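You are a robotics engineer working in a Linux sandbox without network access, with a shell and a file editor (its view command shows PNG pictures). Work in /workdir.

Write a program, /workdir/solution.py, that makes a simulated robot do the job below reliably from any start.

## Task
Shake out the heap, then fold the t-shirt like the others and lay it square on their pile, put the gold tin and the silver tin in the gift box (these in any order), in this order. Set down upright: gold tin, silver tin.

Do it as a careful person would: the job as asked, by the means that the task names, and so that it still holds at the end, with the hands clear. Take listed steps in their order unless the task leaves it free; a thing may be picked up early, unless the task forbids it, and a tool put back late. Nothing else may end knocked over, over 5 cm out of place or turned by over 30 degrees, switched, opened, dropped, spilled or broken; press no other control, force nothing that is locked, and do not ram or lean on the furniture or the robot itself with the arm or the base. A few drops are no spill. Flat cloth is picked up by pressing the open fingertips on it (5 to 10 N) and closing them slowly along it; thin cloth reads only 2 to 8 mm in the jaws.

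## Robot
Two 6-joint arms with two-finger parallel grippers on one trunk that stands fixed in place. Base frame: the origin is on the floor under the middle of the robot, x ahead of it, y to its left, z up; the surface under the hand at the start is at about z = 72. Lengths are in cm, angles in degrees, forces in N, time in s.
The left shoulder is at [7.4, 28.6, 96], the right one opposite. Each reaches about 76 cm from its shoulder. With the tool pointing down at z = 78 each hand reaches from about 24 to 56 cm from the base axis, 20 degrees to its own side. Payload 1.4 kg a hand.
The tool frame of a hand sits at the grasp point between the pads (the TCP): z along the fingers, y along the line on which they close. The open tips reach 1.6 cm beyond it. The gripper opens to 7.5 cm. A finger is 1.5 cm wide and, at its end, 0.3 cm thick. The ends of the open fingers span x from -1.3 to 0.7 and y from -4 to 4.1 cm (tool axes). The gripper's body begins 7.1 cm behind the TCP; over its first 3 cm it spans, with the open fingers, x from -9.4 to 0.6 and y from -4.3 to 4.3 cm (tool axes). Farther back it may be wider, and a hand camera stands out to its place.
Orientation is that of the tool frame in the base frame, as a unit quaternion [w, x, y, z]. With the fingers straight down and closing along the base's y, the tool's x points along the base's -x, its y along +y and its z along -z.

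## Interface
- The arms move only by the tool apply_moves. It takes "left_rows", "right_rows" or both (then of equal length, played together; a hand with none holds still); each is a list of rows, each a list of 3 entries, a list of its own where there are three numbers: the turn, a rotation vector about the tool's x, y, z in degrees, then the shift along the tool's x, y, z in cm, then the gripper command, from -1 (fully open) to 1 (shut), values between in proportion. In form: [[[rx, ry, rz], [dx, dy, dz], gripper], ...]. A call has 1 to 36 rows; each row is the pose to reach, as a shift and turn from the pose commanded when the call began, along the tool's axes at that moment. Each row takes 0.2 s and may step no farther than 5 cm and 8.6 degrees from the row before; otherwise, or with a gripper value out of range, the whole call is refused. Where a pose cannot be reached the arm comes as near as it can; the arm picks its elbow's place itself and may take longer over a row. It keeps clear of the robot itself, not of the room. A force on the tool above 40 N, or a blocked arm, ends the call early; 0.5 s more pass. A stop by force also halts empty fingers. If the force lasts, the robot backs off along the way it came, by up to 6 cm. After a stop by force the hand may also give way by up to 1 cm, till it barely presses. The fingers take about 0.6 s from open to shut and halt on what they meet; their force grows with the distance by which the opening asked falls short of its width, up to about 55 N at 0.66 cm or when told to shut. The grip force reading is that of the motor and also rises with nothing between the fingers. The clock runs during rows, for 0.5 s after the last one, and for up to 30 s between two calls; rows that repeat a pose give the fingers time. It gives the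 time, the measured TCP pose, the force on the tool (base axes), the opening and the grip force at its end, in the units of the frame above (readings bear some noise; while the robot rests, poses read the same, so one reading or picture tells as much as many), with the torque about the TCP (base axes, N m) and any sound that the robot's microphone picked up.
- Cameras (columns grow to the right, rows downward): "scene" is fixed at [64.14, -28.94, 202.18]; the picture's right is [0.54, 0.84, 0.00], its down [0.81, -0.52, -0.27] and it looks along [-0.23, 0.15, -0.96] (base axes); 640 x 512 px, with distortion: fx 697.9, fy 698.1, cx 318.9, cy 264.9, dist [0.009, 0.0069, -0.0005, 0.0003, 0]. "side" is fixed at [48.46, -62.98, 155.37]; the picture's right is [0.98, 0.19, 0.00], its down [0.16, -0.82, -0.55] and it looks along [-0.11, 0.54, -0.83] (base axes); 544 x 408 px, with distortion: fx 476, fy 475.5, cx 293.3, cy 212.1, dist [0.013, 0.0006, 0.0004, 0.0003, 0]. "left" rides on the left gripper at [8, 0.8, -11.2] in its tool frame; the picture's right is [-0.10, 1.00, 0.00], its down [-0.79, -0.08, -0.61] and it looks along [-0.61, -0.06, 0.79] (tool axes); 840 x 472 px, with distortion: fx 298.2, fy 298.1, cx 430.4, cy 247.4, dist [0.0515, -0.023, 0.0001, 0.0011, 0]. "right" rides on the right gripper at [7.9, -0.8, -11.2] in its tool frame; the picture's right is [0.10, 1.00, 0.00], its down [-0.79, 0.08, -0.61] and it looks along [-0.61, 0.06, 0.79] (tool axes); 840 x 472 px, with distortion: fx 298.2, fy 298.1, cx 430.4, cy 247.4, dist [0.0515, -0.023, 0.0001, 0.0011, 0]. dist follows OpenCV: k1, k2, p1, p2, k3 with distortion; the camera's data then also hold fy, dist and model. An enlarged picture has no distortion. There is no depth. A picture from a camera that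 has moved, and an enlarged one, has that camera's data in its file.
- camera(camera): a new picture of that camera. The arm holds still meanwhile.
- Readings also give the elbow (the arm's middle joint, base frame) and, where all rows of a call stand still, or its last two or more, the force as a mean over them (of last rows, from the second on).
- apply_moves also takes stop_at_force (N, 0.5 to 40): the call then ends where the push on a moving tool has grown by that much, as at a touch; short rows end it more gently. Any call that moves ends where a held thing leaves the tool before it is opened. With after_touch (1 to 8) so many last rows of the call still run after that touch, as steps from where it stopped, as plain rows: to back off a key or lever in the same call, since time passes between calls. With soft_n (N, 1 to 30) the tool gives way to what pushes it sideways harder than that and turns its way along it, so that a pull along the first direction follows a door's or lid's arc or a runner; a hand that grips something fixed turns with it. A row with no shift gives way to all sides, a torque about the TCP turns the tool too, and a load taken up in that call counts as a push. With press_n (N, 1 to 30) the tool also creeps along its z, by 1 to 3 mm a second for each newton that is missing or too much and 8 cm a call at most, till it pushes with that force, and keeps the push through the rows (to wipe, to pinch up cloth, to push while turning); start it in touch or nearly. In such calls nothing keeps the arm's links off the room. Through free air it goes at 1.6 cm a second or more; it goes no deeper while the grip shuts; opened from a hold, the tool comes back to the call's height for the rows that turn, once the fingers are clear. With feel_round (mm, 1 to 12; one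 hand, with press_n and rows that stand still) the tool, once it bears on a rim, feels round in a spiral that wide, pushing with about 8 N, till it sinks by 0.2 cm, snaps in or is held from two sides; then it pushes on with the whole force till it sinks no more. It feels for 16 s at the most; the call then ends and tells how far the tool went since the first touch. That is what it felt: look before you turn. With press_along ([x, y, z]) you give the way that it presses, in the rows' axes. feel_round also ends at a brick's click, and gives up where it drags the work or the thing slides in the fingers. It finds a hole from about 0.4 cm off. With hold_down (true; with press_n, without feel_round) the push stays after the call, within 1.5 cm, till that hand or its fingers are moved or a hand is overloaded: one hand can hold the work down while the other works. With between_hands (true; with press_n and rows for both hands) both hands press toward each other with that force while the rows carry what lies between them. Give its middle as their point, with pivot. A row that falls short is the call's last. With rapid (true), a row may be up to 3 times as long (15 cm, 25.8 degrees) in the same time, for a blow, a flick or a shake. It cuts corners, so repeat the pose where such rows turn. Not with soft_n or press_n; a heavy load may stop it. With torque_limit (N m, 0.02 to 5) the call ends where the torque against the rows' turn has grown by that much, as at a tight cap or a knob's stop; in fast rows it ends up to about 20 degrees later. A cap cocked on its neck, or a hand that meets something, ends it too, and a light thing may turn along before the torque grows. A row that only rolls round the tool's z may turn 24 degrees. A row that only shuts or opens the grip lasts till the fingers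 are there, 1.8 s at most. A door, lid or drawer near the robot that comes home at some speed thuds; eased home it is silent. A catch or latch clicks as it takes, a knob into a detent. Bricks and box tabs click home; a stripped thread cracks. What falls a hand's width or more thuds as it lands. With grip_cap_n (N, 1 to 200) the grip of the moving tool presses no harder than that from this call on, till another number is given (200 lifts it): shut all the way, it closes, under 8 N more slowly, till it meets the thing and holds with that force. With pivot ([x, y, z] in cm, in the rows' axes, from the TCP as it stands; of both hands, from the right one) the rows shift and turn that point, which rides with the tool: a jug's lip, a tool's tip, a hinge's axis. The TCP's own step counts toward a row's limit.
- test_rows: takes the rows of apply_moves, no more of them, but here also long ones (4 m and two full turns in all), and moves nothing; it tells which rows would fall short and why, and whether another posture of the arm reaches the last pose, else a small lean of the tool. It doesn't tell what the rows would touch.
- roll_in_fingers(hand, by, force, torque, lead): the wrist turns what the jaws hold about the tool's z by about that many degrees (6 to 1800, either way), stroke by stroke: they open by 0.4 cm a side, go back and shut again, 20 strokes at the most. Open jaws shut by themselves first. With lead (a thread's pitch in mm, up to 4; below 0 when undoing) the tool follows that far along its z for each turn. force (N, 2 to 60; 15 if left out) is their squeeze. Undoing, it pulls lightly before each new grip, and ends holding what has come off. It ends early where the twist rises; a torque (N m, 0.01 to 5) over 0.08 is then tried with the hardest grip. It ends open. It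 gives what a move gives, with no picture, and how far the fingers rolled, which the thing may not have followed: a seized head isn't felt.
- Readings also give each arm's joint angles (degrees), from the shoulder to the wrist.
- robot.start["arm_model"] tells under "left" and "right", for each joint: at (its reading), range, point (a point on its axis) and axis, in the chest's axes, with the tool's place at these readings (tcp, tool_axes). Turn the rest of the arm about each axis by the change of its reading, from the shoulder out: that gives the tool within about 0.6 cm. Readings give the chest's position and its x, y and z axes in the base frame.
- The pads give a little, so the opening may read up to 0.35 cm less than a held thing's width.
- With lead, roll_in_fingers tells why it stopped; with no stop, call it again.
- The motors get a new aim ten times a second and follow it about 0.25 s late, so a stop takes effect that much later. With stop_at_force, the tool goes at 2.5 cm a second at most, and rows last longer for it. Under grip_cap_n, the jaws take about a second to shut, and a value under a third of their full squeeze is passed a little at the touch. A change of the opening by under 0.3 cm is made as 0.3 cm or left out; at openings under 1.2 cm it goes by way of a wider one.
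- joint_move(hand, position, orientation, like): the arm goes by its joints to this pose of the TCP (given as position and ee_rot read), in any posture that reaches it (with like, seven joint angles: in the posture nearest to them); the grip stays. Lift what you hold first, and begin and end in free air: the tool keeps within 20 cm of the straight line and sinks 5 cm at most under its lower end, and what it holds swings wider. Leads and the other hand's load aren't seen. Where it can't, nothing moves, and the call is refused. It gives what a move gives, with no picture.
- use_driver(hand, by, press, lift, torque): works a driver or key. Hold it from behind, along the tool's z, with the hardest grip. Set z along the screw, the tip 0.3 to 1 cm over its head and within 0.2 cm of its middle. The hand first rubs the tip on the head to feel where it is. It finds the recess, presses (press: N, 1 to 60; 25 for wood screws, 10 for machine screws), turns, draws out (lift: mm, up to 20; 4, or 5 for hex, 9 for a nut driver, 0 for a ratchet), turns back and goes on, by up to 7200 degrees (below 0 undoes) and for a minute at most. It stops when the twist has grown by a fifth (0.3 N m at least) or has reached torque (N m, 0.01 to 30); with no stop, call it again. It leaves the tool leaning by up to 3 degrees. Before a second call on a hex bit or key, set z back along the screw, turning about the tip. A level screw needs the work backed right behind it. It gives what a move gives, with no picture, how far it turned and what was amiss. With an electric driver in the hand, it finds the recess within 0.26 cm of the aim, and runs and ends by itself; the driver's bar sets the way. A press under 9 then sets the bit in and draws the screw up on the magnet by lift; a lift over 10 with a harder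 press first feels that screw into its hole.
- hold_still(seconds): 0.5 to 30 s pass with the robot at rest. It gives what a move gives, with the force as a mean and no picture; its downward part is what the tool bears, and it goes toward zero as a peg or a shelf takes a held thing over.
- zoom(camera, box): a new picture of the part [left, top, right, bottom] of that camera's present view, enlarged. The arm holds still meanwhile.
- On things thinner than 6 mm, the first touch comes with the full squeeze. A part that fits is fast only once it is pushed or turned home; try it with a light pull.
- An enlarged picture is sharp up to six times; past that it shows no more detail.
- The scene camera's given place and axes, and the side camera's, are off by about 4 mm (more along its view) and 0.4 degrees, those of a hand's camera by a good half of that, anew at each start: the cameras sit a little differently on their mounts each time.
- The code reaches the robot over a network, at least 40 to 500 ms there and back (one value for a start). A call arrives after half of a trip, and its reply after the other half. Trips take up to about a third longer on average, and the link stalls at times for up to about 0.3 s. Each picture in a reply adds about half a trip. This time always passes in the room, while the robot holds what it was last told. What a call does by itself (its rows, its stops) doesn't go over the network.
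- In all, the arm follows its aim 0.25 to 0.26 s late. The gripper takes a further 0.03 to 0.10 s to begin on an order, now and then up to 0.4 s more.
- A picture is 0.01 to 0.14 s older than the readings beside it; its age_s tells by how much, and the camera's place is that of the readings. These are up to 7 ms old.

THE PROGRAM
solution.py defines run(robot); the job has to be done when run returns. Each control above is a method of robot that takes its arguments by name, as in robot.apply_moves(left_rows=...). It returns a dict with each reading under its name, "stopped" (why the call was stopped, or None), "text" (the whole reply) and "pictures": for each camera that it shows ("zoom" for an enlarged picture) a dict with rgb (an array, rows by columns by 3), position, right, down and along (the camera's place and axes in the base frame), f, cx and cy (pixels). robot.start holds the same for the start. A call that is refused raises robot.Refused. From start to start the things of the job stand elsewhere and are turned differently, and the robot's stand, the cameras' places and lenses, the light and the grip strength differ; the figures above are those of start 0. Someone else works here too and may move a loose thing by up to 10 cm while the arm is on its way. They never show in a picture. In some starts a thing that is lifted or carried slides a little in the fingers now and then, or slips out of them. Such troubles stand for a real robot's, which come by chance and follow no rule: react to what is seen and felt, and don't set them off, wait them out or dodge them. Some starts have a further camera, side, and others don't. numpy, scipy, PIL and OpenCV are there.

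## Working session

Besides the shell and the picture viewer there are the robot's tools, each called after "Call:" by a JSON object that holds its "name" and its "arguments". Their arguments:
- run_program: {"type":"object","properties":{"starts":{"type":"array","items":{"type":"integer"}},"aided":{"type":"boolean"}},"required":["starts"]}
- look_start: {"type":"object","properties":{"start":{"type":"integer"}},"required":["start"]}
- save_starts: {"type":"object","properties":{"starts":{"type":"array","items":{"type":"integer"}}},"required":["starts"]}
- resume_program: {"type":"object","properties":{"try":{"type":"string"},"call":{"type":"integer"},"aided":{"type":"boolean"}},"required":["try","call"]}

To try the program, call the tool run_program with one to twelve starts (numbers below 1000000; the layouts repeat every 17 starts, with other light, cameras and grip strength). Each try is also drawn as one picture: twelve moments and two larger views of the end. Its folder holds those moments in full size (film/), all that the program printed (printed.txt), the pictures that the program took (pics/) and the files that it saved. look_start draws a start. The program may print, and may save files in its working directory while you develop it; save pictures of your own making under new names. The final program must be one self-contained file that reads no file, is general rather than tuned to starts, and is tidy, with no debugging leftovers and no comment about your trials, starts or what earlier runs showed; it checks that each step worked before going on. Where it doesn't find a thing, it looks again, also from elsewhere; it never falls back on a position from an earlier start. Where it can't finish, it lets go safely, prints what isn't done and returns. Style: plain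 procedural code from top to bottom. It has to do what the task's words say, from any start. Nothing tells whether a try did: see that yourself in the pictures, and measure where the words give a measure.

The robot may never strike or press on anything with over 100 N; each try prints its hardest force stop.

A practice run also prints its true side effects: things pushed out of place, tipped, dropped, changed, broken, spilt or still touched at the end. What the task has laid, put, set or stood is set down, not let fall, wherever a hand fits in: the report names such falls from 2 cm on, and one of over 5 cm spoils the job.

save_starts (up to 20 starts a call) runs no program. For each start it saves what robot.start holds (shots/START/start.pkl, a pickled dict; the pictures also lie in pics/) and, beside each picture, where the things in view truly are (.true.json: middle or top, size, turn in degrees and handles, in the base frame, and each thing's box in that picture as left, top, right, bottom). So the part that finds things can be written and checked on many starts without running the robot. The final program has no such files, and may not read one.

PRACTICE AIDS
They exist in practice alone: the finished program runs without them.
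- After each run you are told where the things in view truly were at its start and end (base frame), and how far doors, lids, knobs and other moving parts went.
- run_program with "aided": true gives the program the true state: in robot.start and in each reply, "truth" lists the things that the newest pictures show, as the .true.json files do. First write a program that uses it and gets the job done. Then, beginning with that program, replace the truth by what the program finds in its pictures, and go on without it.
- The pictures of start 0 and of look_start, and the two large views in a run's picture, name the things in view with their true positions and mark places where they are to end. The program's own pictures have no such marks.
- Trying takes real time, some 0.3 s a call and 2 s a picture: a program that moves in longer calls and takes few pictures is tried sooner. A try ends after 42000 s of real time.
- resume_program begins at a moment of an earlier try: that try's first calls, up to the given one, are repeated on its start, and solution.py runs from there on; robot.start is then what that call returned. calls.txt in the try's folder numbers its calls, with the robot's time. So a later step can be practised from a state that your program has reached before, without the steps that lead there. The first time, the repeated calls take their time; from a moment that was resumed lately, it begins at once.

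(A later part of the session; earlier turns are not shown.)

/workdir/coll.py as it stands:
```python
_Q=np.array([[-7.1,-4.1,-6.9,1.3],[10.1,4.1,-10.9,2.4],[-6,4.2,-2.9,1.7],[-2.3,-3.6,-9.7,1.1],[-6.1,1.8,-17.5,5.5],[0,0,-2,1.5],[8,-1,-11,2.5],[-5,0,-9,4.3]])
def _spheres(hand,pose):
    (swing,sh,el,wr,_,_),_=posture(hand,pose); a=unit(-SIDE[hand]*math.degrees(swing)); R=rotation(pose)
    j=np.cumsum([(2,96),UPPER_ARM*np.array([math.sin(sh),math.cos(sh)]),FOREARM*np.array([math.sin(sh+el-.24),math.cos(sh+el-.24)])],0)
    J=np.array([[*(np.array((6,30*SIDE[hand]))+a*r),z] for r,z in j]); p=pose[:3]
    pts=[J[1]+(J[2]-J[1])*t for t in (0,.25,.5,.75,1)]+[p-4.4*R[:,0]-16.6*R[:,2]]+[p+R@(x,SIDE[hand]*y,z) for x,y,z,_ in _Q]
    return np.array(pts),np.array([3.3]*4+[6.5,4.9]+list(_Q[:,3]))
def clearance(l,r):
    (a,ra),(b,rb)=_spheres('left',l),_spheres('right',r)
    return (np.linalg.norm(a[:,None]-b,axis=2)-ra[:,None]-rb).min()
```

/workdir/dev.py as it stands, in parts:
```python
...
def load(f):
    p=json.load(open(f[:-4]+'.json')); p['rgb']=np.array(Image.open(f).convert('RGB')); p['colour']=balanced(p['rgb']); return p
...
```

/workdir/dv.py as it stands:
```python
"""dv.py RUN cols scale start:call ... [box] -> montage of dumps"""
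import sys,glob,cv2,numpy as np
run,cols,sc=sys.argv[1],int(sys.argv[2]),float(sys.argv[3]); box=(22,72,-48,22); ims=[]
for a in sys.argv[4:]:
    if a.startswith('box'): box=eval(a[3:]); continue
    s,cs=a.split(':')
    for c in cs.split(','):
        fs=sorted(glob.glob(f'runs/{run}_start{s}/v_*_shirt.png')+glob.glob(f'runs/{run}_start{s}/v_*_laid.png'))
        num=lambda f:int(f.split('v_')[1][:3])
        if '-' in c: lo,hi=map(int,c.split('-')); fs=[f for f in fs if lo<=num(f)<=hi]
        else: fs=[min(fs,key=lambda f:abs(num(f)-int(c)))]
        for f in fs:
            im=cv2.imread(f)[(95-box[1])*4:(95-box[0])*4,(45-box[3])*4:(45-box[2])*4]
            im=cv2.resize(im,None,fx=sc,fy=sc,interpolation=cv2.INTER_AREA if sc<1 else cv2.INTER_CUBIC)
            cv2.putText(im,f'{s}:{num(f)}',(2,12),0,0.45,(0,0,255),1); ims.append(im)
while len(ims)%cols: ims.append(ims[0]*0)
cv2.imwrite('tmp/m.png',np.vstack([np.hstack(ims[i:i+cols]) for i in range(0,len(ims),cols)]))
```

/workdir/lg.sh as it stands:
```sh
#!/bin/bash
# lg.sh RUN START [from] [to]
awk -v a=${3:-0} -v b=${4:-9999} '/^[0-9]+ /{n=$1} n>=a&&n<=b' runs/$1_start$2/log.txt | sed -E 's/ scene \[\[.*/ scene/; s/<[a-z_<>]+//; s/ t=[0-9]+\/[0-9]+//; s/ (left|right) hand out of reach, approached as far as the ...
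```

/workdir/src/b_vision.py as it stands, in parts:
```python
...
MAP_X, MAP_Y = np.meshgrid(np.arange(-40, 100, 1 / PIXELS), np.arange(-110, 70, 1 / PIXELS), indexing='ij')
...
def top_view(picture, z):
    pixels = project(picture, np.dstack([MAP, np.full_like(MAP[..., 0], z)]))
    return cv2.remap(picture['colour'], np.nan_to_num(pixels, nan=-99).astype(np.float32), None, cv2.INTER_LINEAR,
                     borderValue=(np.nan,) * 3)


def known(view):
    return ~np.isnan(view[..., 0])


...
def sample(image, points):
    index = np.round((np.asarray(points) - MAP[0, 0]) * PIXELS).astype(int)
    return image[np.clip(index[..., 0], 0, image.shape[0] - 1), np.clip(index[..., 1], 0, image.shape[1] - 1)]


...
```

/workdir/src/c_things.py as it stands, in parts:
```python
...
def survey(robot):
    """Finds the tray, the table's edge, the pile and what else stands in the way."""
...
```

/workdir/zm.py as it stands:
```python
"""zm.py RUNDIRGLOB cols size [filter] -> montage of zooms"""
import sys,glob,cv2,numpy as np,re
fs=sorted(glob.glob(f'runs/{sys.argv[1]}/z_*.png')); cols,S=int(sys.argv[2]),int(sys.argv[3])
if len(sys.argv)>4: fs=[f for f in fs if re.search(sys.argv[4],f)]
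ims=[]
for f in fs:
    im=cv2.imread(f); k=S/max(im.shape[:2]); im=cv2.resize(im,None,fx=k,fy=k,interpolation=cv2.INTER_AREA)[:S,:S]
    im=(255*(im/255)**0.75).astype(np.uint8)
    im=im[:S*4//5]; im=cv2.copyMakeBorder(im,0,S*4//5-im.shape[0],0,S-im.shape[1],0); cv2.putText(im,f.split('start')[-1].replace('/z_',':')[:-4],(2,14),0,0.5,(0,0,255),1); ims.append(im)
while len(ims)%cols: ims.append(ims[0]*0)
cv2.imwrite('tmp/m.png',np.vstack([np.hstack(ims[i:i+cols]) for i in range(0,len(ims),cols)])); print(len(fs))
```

View /workdir/tmp/m.png

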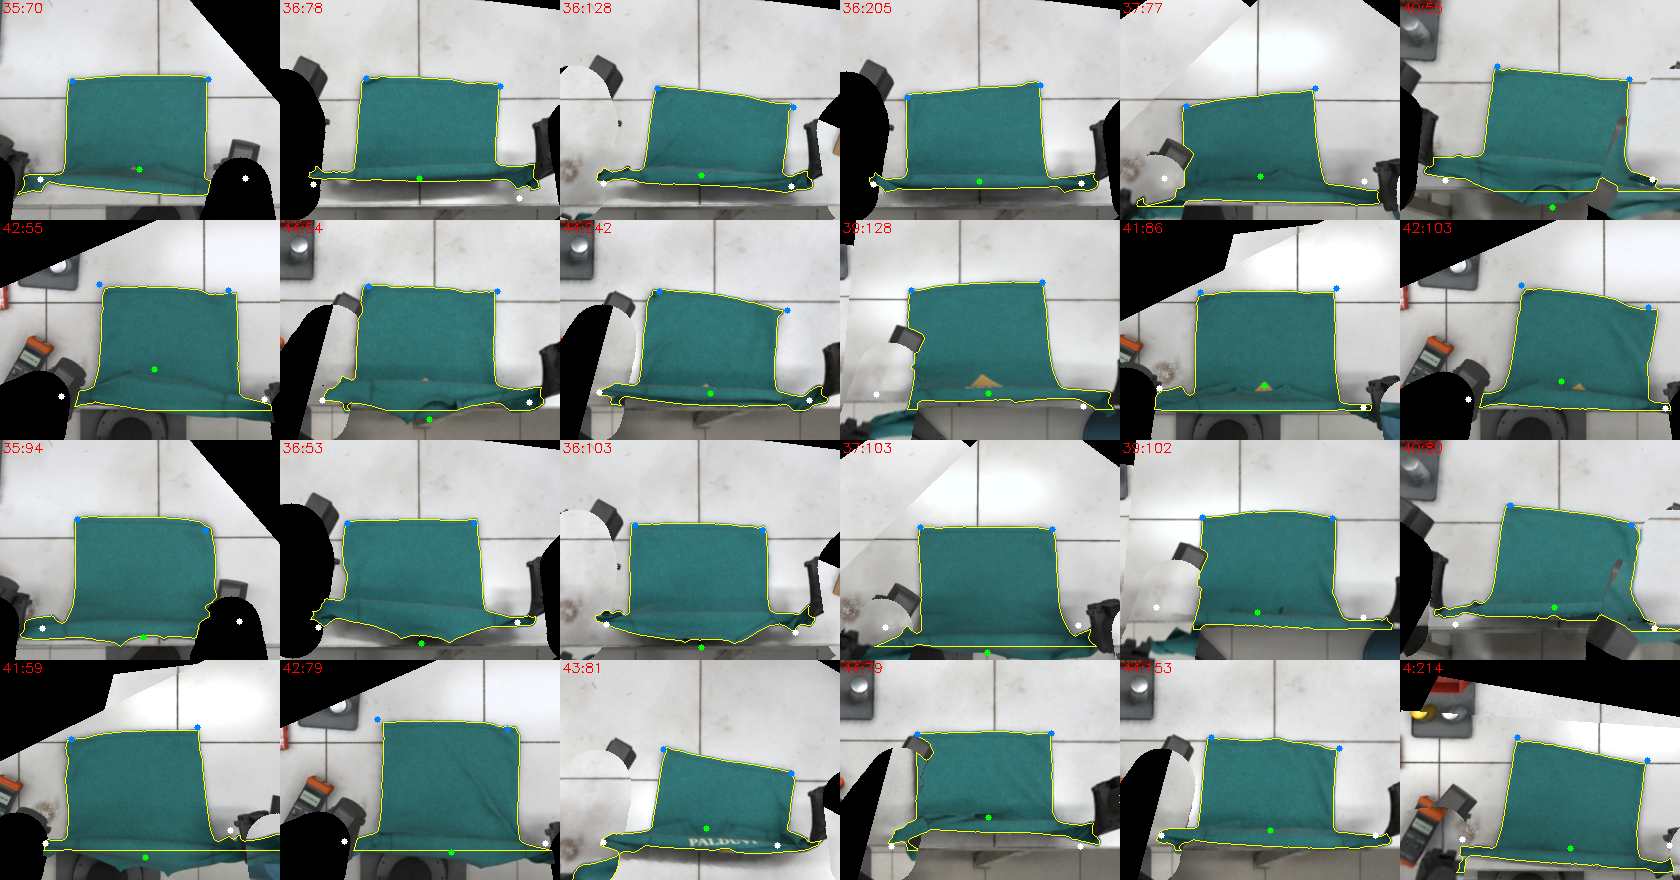

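```bash
cd /workdir; ls old; python3 zm.py 'runs/050_start*' 4 400
```

```text
b2_fit.py
b_vision.py
c_cloth.py
dev.py
e10.py
e11.py
e12.py
e13.py
e14.py
e15.py
e16.py
e17.py
e18.py
e19.py
e20.py
e21.py
e22.py
e23.py
e5.py
e6.py
e7.py
e8.py
e9.py
src_044
src_048
src_050Traceback (most recent call last):
  File "/workdir/zm.py", line 11, in <module>
    cv2.imwrite('tmp/m.png',np.vstack([np.hstack(ims[i:i+cols]) for i in range(0,len(ims),cols)])); print(len(fs))
                            ~~~~~~~~~^^^^^^^^^^^^^^^^^^^^^^^^^^^^^^^^^^^^^^^^^^^^^^^^^^^^^^^^^^^^
    return _nx.concatenate(arrs, 0, dtype=dtype, casting=casting)
           ~~~~~~~~~~~~~~~^^^^^^^^^^^^^^^^^^^^^^^^^^^^^^^^^^^^^^^
ValueError: need at least one array to concatenate
```

View /workdir/tmp/m.png

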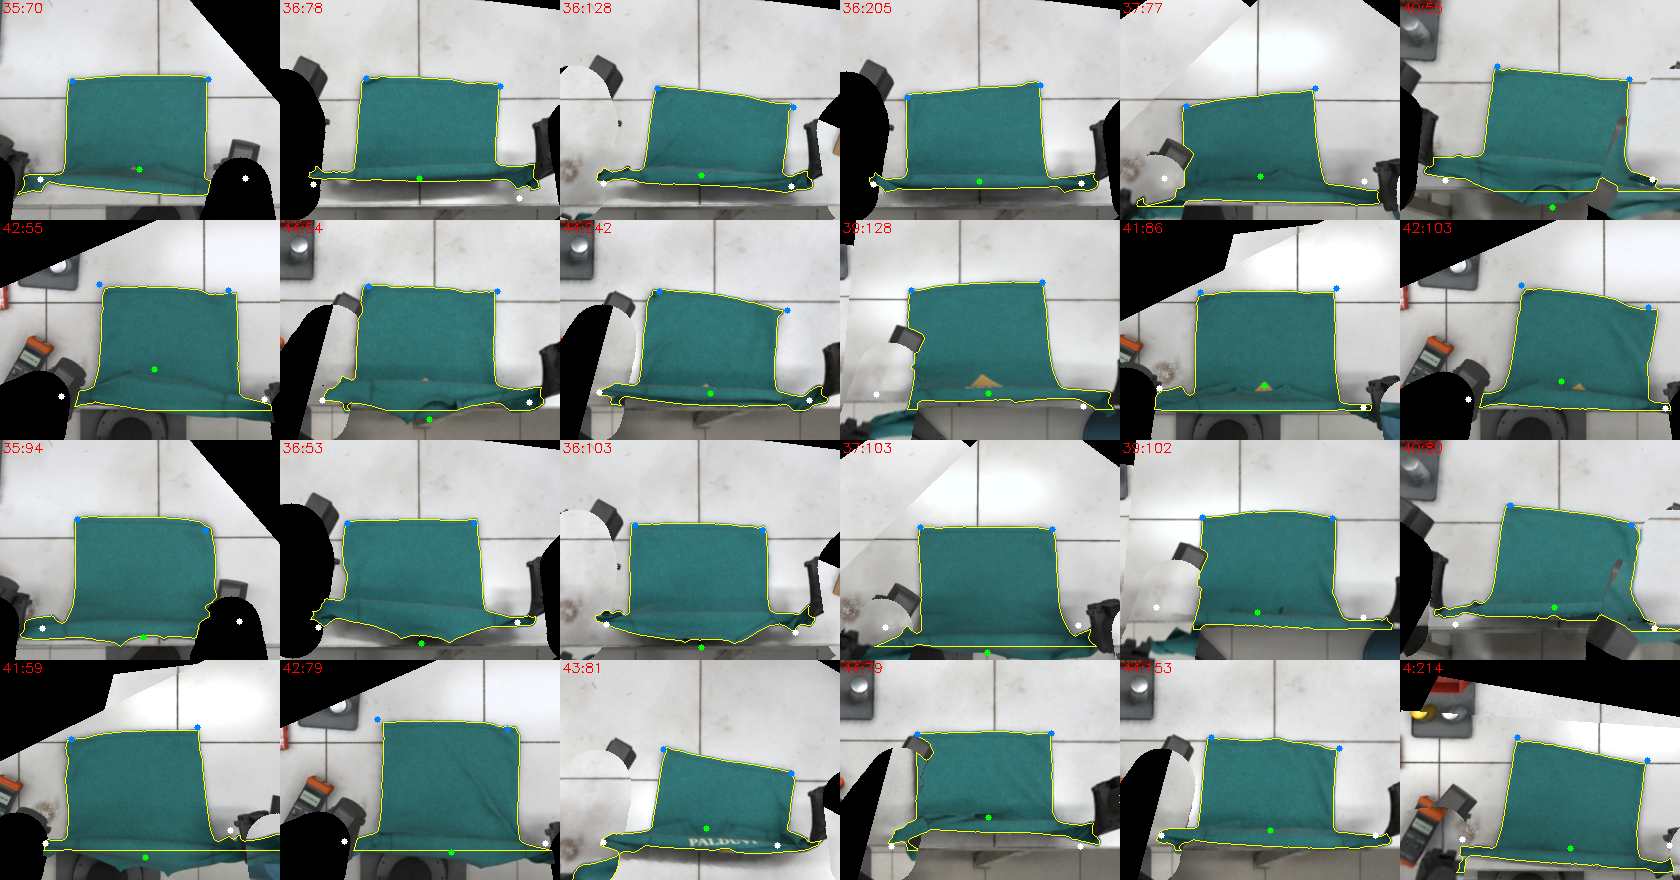

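```bash
cd /workdir; python3 dv.py 050 5 1.2 'box(20,70,-45,20)' 39:146,150,156,168,186 41:104,108,115,128,147 42:120,124,130,142,160
```

```text
(no output)
```

View /workdir/tmp/m.png

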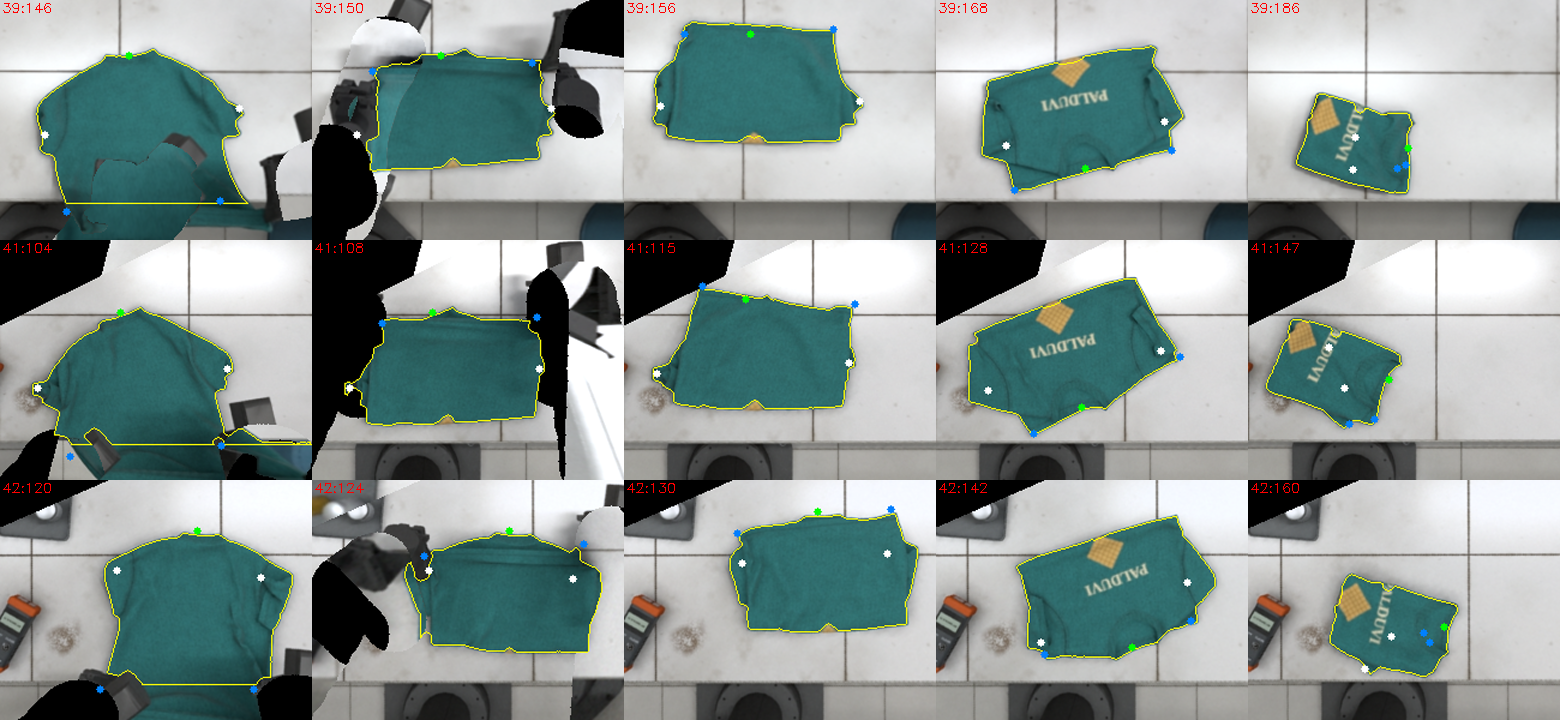

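```bash
cd /workdir && grep -H PACKET runs/048_start*/log.txt | cut -c10-170; sed -n '/^def fold_sides/,/^def see_packet/p;/^def fold_on_table/,$p' old/src_048/d_cloth.py; sed -n '/^def swap_hands/,/^def take_hem/p' old/src_048/d_cloth.py | head -30; W=220 ./lg.sh 050 39 169 186
```

```text
start0/log.txt:PACKET [43.2, -3.8] -105.86 print -109.86 along -10.9 14.62 near -9.88 far 7.57 fill 88.82
start10/log.txt:PACKET [42.8, -2.2] -111.32 print -116.32 along -11.1 15.82 near -8.77 far 7.33 fill 87.95
start12/log.txt:PACKET [43.5, 2.0] -106.79 print -107.29 along -11.02 15.47 near -9.39 far 8.57 fill 89.41
start15/log.txt:PACKET [43.7, 1.1] -123.03 print -126.53 along -11.35 14.15 near -9.36 far 7.37 fill 87.98
start9/log.txt:PACKET [42.3, 0.3] -110.25 print -118.25 along -13.58 12.56 near -8.51 far 9.13 fill 78.7
def fold_sides(robot, target, touch, swing):
    """Lays the hanging shirt away from the robot and then back over itself, so that both sides end up under the chest.

    Where its lower side touches down sets the width at the collar, and how far the hands swing out that at the foot.
    """
    def line(*where):
        return side_line(target, *where)

    carry(robot, line(touch - 10, 35.5), {'rows': 2}, step=4)
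    carry(robot, line(touch - 10, 34), line(touch, 24), line(swing - 0.5, 18.5), line(swing, 16), step=2.5)
    carry(robot, line(swing - 1.5, 10), line(5, 4.8), line(-5.4, 3.5), step=2.5)


def leave_folded(robot, target):
    """The fingers open on their way out, which smooths the cloth that they held."""
    carry(robot, side_line(target, -5.4, 2.2, 0.5))
    move(robot, {**{hand: shifted(pose, opening=5) for hand, pose in side_line(target, -10, 2.8, 0).items()}, 'rows': 4})
    move(robot, {hand: here(hand, (2, 0, 6)) for hand in HANDS}, step=2)
    park(robot, *HANDS)


def see_packet(robot):
def fold_on_table(robot):
    fold_in_half(robot, open_out(robot))
    turn_over(robot)
    target = np.array([max(place['edge'] + 14, 44), place['middle'] + 12]), ASLANT, TABLE
    try:
        take_side_line(robot)
        misfit.update(dict.fromkeys(HANDS, np.zeros(2)))
        carry(robot, lifted(8, *HANDS), side_line((target[0], ASLANT - 15, TABLE), 0, 27, 0.5), step=3)
        fold_sides(robot, target, 8, 16)
    except Failed:
        set_down(robot)
        raise
    leave_folded(robot, target)
    return see_packet(robot)
def swap_hands(robot):
    """Turns the shirt round: both corners are laid to the left and each is taken by the other hand."""
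    near = np.array([max(place['edge'] + 5, 32), min(place['middle'] + 23, 10)])
    far = np.array([56, near[1] - 9])
    carry(robot, abreast((46, place['middle']), 121, 28),
          *({'left': at('left', (near[0], y, z), tilt=36), 'right': at('right', (far[0], y - 9, z))}
            for y, z in ((-15, 116), (near[1] - 19, 93), (near[1], 76))))
    let_go(robot, *HANDS)
    park(robot, *HANDS)
    for hand, spot, way, yaw in (('right', near, 113, 0), ('left', far, 45, None)):
        view, shirt = see_shirt(robot)
        tip = tip_of(shirt & (distance(MAP, spot) < distance(MAP[shirt], spot).min() + 8), way)
        log('swap', which(tip))
        take_tip(robot, view, shirt, hand, tip, yaw=yaw)
        if hand == 'right':
            carry(robot, lifted(6, 'right'), {'right': facing('right', (near[0] + 1, far[1] - 21, 82), 0)})


def open_out(robot):
    """Ends with the shirt on its chest and the hem's corners in the hands; gives the collar's place."""
    take_far_corners(robot)
    take_hem(robot)
    for _ in range(3):
        carry(robot, lifted(8, *HANDS), abreast((48, place['middle']), 123, SHIRT_WIDTH - 2))
        view, shirt = spread(robot, SHIRT_WIDTH - 2, 61, 49)
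        collar = collar_of_open_shirt(view, shirt)
        if chest_is_up(view, shirt):
            swap_hands(robot)
        elif collar is not None:
            return collar
169 pinch l 51.3,3.0,78.8,13,18,0 e0.5,0.3,1.6 1° F-1,1,0 w7.50
170 measure_misfit left
misfit left [51.8, 3.1] [0.2, 0.5] 37.83
171 pinch l 51.5,3.5,77.0,13,18,0 e0.3,-0.2,0.2 2° F0,-1,1 w7.00
172 pinch l 51.5,3.5,76.3,13,18,0 e-0.1,0.0,-1.5 1° F0,0,-0 w0.72
173 carry l 51.6,4.4,75.2,-65,32,55 e0.1,0.0,1.1 2° F-2,0,1 w0.70
174 pinch r 36.3,-0.4,78.8,13,22,0 e1.2,0.4,1.2 2° F0,1,-0 w7.48
175 measure_misfit right
misfit right [36.8, -0.3] [0.2, 3.8] 13.82
176 pinch r 36.5,3.3,77.0,13,22,0 e-0.5,-0.8,-0.4 0° F-1,-1,0 w7.00
177 pinch r 36.5,3.3,76.3,13,22,0 e0.3,-0.2,-1.0 1° F0,0,-1 w0.72
178 carry l 48.6,11.8,100.6,-55,38,115 e-1.1,-1.2,-0.8 3° F-1,-4,0 w0.70 | r 40.1,-4.8,100.8,61,20,-1 e0.1,1.8,1.3 4° F-1,2,-1 w0.70
179 carry l 47.1,12.6,109.1,-55,38,130 e-0.8,-0.9,-0.7 5° F-2,-6,-1 w0.70 | r 42.5,-5.9,109.2,49,30,26 e-0.1,1.6,-0.4 5° F1,5,0 w0.70
180 carry l 62.5,8.5,90.0,-55,40,130 e-0.6,-1.0,1.7 6° F-2,-6,-0 w0.70 | r 58.1,-10.3,90.1,63,36,12 e-0.3,0.5,1.8 7° F-2,6,-1 w0.70
181 carry l 41.2,13.9,77.3,-55,19,130 e1.1,-0.3,-0.2 8° F1,-8,-1 w0.70 | r 36.9,-4.2,77.3,90,20,-15 e2.4,1.3,-0.4 12° F3,8,-0 w0.70
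182 carry l 40.9,13.0,76.0,-55,19,130 e0.2,0.5,0.2 8° F-1,-7,-0 w0.70 | r 37.2,-3.3,76.0,91,20,-16 e0.4,0.4,0.2 13° F3,9,0 w0.70
183 leave_folded l 36.4,13.9,76.6,-55,19,130 e0.6,2.8,-1.3 0° F1,-0,-2 w5.00 | r 32.8,-1.8,76.6,97,20,-22 e-1.1,-4.0,-1.4 4° F2,1,5 w5.00
184 leave_folded l 39.0,16.8,81.3,-55,19,130 e-0.3,-0.1,-0.2 0° F1,0,-0 w5.00 | r 33.7,-5.9,81.2,97,20,-22 e-1.9,-1.2,-1.1 1° F0,-1,-1 w5.00
185 park l 26.0,42.0,100.0,31,6,0 e0.2,-0.3,0.2 1° F-1,-1,-1 w5.00 | r 22.0,-54.0,100.0,-56,8,0 e-0.3,0.6,0.4 1° F-1,2,-1 w5.00
186 see_shirt scene
word [2.5, 10.2] -109.85 -105
TROUBLE the chest does not lie flat
```

```bash
cd /workdir && ls runs/050_start41/ | head -8; W=150 ./lg.sh 050 41 1 30 | cut -c1-130; python3 - <<'E'
import cv2,glob,numpy as np
a=cv2.imread(glob.glob('runs/050_start41/v_*survey.png')[0]); fs=sorted(glob.glob('runs/050_start41/pics/*scene.png'))
ims=[cv2.resize(a,(723,512))]+[cv2.imread(f) for f in (fs[1],fs[5])]
cv2.imwrite('tmp/m.png',cv2.resize(np.hstack(ims),None,fx=.8,fy=.8))
E
```

```text
calls.txt
d_009_survey.pkl
d_030_shirt.pkl
d_037_shirt.pkl
d_048_shirt.pkl
d_059_shirt.pkl
d_065_shirt.pkl
d_072_shirt.pkl
1 park l 26.0,42.0,100.0,31,6,0 e-0.3,-0.3,-0.1 0° F-0,-1,-2 w7.49 | r 22.0,-54.0,100.0,-56,8,0 e-0.0,0.2,0.3 0° F-0,1,-0 w7.49
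2 locate_tray scene
3 survey scene
4 survey scene
5 survey side
6 look_at l 32.0,28.9,112.0,-2,34,0 e0.1,0.5,-0.5 2° F0,-0,-1 w7.49
7 look_at left
8 look_at l 31.8,26.6,108.0,-8,26,0 e0.3,-0.1,1.0 1° F1,1,0 w7.49
9 look_at left
10 park l 26.0,42.0,100.0,31,6,0 e-0.0,-0.3,-0.2 1° F0,-0,0 w7.49
11 look_at r 30.5,-54.5,101.0,-45,20,0 e-0.2,0.1,-0.3 1° F-1,1,-0 w7.49
12 look_at right
13 look_at r 36.4,-69.2,101.0,-52,30,0 e0.6,0.0,0.5 1° F-1,2,-1 w7.49
14 look_at right
15 park r 22.0,-54.0,100.0,-56,8,0 e0.1,-0.6,-0.7 0° F1,-2,1 w7.49
16 slide_tray l 34.0,-1.7,81.3,-9,-0,-90 e0.3,0.0,0.6 1° F-1,-0,0 w7.49
17 slide_tray left
18 slide_tray l 34.6,-0.5,76.8,-9,-0,-90 e-0.3,-0.2,-0.1 1° F-0,0,0 w2.96
19 slide_tray l 34.6,-0.5,74.8,-9,-0,-90 e0.7,-0.1,-0.8 3° F2,-0,2 w0.30
20 slide_tray l 61.3,30.2,74.9,0,12,-90 e-2.4,-0.5,-1.0 4° F-2,-0,-3 w0.27
21 slide_tray l 61.3,30.2,74.9,0,12,-90 e-0.2,0.2,-0.3 5° F-4,1,-3 w0.27
22 let_go l 61.0,30.4,74.8,0,12,-90 e0.9,0.2,-0.1 2° F-0,1,-0 w2.96
23 let_go l 61.9,30.6,84.7,0,14,-90 e0.9,0.3,0.4 1° F3,0,-0 w2.96
24 park l 26.0,42.0,100.0,31,6,0 e0.5,0.5,1.0 0° F1,0,1 w2.96
25 locate_tray scene
26 look_at l 56.0,30.3,101.0,0,30,0 e-0.8,0.1,0.5 1° F-3,-0,-2 w7.49
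27 look_at left
28 park l 26.0,42.0,100.0,31,6,0 e0.9,-0.3,-0.7 1° F0,-1,1 w7.49
tray [[74.5, 30.5], 0.0, 0.49] [61.0, 29.0, 0.0]
29 see_shirt scene
30 see_shirt side
```

View /workdir/tmp/m.png

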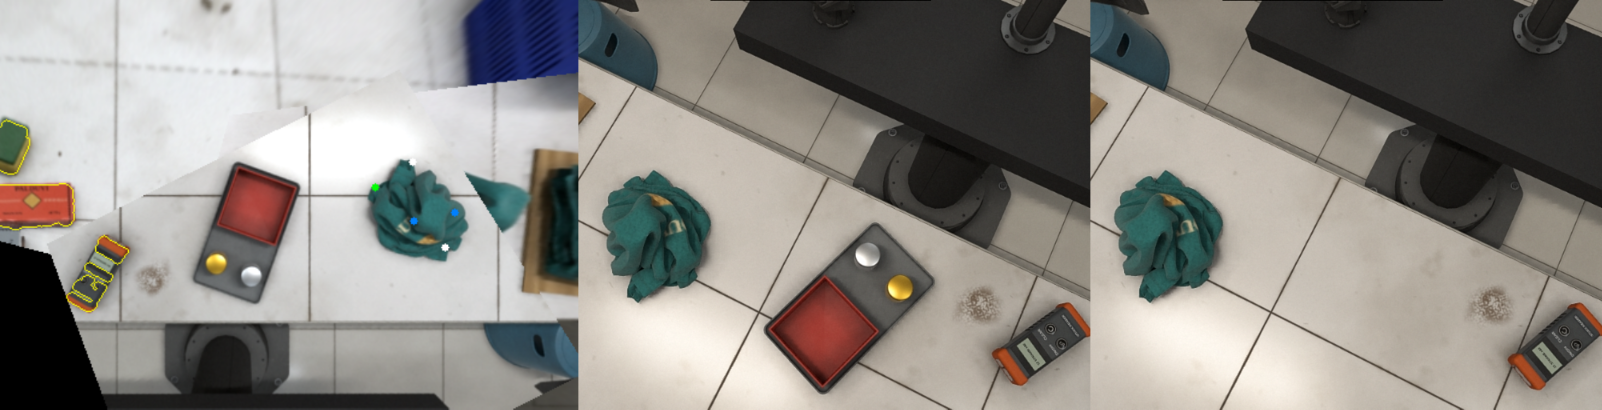

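```bash
cd /workdir && cat > tmp/sv.py <<'E'
from dev import *
R={0:(39,24),1:(34,29),2:(34,34),3:(34,34),4:(34,19),5:(39,39),6:(39,29),7:(39,24),8:(39,19),9:(29,34),10:(39,29),11:(44,19),12:(29,24),13:(39,19),14:(34,29),15:(39,29)}
for f in sorted(glob.glob('runs/0[45]*_start*/d_*survey.pkl')):
    run,s=f[5:8],int(f.split('start')[1].split('/')[0])
    if s%17 not in R or run<'048': continue
    d=pickle.load(open(f,'rb')); T=d['place']['things']-R[s%17]
    w=T[(abs(T[:,0]-18)<9)&(T[:,1]>0)&(T[:,1]<11)]; r=T[(T[:,1]<-1)&(T[:,0]<14)]
    fixed=np.zeros(MAP_X.shape,bool)
    for c in ('scene','side'):
        fixed|=known(top_view(load(sorted(glob.glob(f'runs/{run}_start{s}/pics/*{c}.png'))[0]),73.5))
    print(run,s,'wafer x',w[:,0].min(initial=99),w[:,0].max(initial=-9),'y',w[:,1].min(initial=99),'fixed',sample(fixed,np.add(R[s%17],(20,7))),'| reader xmax',r[:,0].max(initial=-9),'ymin',r[:,1].min(initial=99),sample(fixed,np.add(R[s%17],(5,-5))))
E
python3 tmp/sv.py
```

```text
Traceback (most recent call last):
  File "/workdir/tmp/sv.py", line 10, in <module>
    fixed|=known(top_view(load(sorted(glob.glob(f'runs/{run}_start{s}/pics/*{c}.png'))[0]),73.5))
                               ~~~~~~~~~~~~~~~~~~~~~~~~~~~~~~~~~~~~~~~~~~~~~~~~~~~~~~~^^^
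IndexError: list index out of range
```

```bash
cd /workdir && sed -i "s|        fixed.=known(top_view(load(sorted(glob.glob(f'runs/{run}_start{s}/pics/\*{c}.png'))\[0\]),73.5))|        for g in sorted(glob.glob(f'runs/{run}_start{s}/pics/*{c}.png'))[:1]: fixed\|=known(top_view(load(g),73.5))|; s/print(run,s,/print(run,s,len(d['place']['cameras']),/" tmp/sv.py && python3 tmp/sv.py
```

```text
048 0 4 wafer x 14.75 21.5 y 5.5 fixed False | reader xmax 7.25 ymin -5.75 False
048 10 4 wafer x 15.5 23.75 y 5.0 fixed False | reader xmax 8.75 ymin -6.25 False
048 11 4 wafer x 14.25 26.25 y 4.5 fixed False | reader xmax 8.25 ymin -6.75 False
048 12 4 wafer x 13.5 21.75 y 4.0 fixed False | reader xmax 6.75 ymin -6.5 False
048 13 4 wafer x 14.75 23.0 y 4.5 fixed False | reader xmax 8.0 ymin -6.75 False
048 15 4 wafer x 14.0 23.75 y 5.75 fixed False | reader xmax 7.25 ymin -6.25 False
048 4 4 wafer x 21.25 26.5 y 6.0 fixed False | reader xmax 6.25 ymin -6.0 False
048 7 4 wafer x 14.0 20.0 y 5.5 fixed False | reader xmax 6.5 ymin -5.75 False
048 8 4 wafer x 12.5 20.75 y 4.5 fixed False | reader xmax 5.75 ymin -6.75 False
048 9 4 wafer x 14.25 24.0 y 4.5 fixed False | reader xmax 8.25 ymin -6.0 False
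049 10 4 wafer x 15.5 23.75 y 5.0 fixed True | reader xmax 8.0 ymin -6.25 True
049 11 4 wafer x 15.75 26.25 y 4.5 fixed True | reader xmax 8.25 ymin -6.75 True
049 4 4 wafer x 21.25 26.5 y 6.0 fixed False | reader xmax 6.25 ymin -6.0 True
049 5 4 wafer x 15.5 23.0 y 7.0 fixed True | reader xmax 8.0 ymin -5.0 True
050 35 4 wafer x 14.5 22.75 y 5.75 fixed True | reader xmax 6.25 ymin -5.5 True
050 36 4 wafer x 13.0 22.75 y 5.25 fixed False | reader xmax 7.75 ymin -6.0 True
050 37 4 wafer x 13.75 22.0 y 3.75 fixed True | reader xmax 7.75 ymin -6.0 True
050 39 4 wafer x 14.75 23.75 y 4.0 fixed False | reader xmax 8.75 ymin -7.25 True
050 4 4 wafer x 21.25 26.5 y 6.0 fixed False | reader xmax 6.25 ymin -6.0 True
050 40 4 wafer x 14.0 22.25 y 5.0 fixed True | reader xmax 7.25 ymin -6.25 True
050 41 4 wafer x 9.5 17.75 y 5.5 fixed False | reader xmax 6.5 ymin -5.75 True
050 42 4 wafer x 13.25 22.25 y 5.25 fixed True | reader xmax 6.5 ymin -7.5 True
050 43 4 wafer x 15.0 22.5 y 5.25 fixed True | reader xmax 8.25 ymin -6.0 True
050 44 4 wafer x 14.75 22.25 y 6.5 fixed True | reader xmax 7.25 ymin -4.75 True
```

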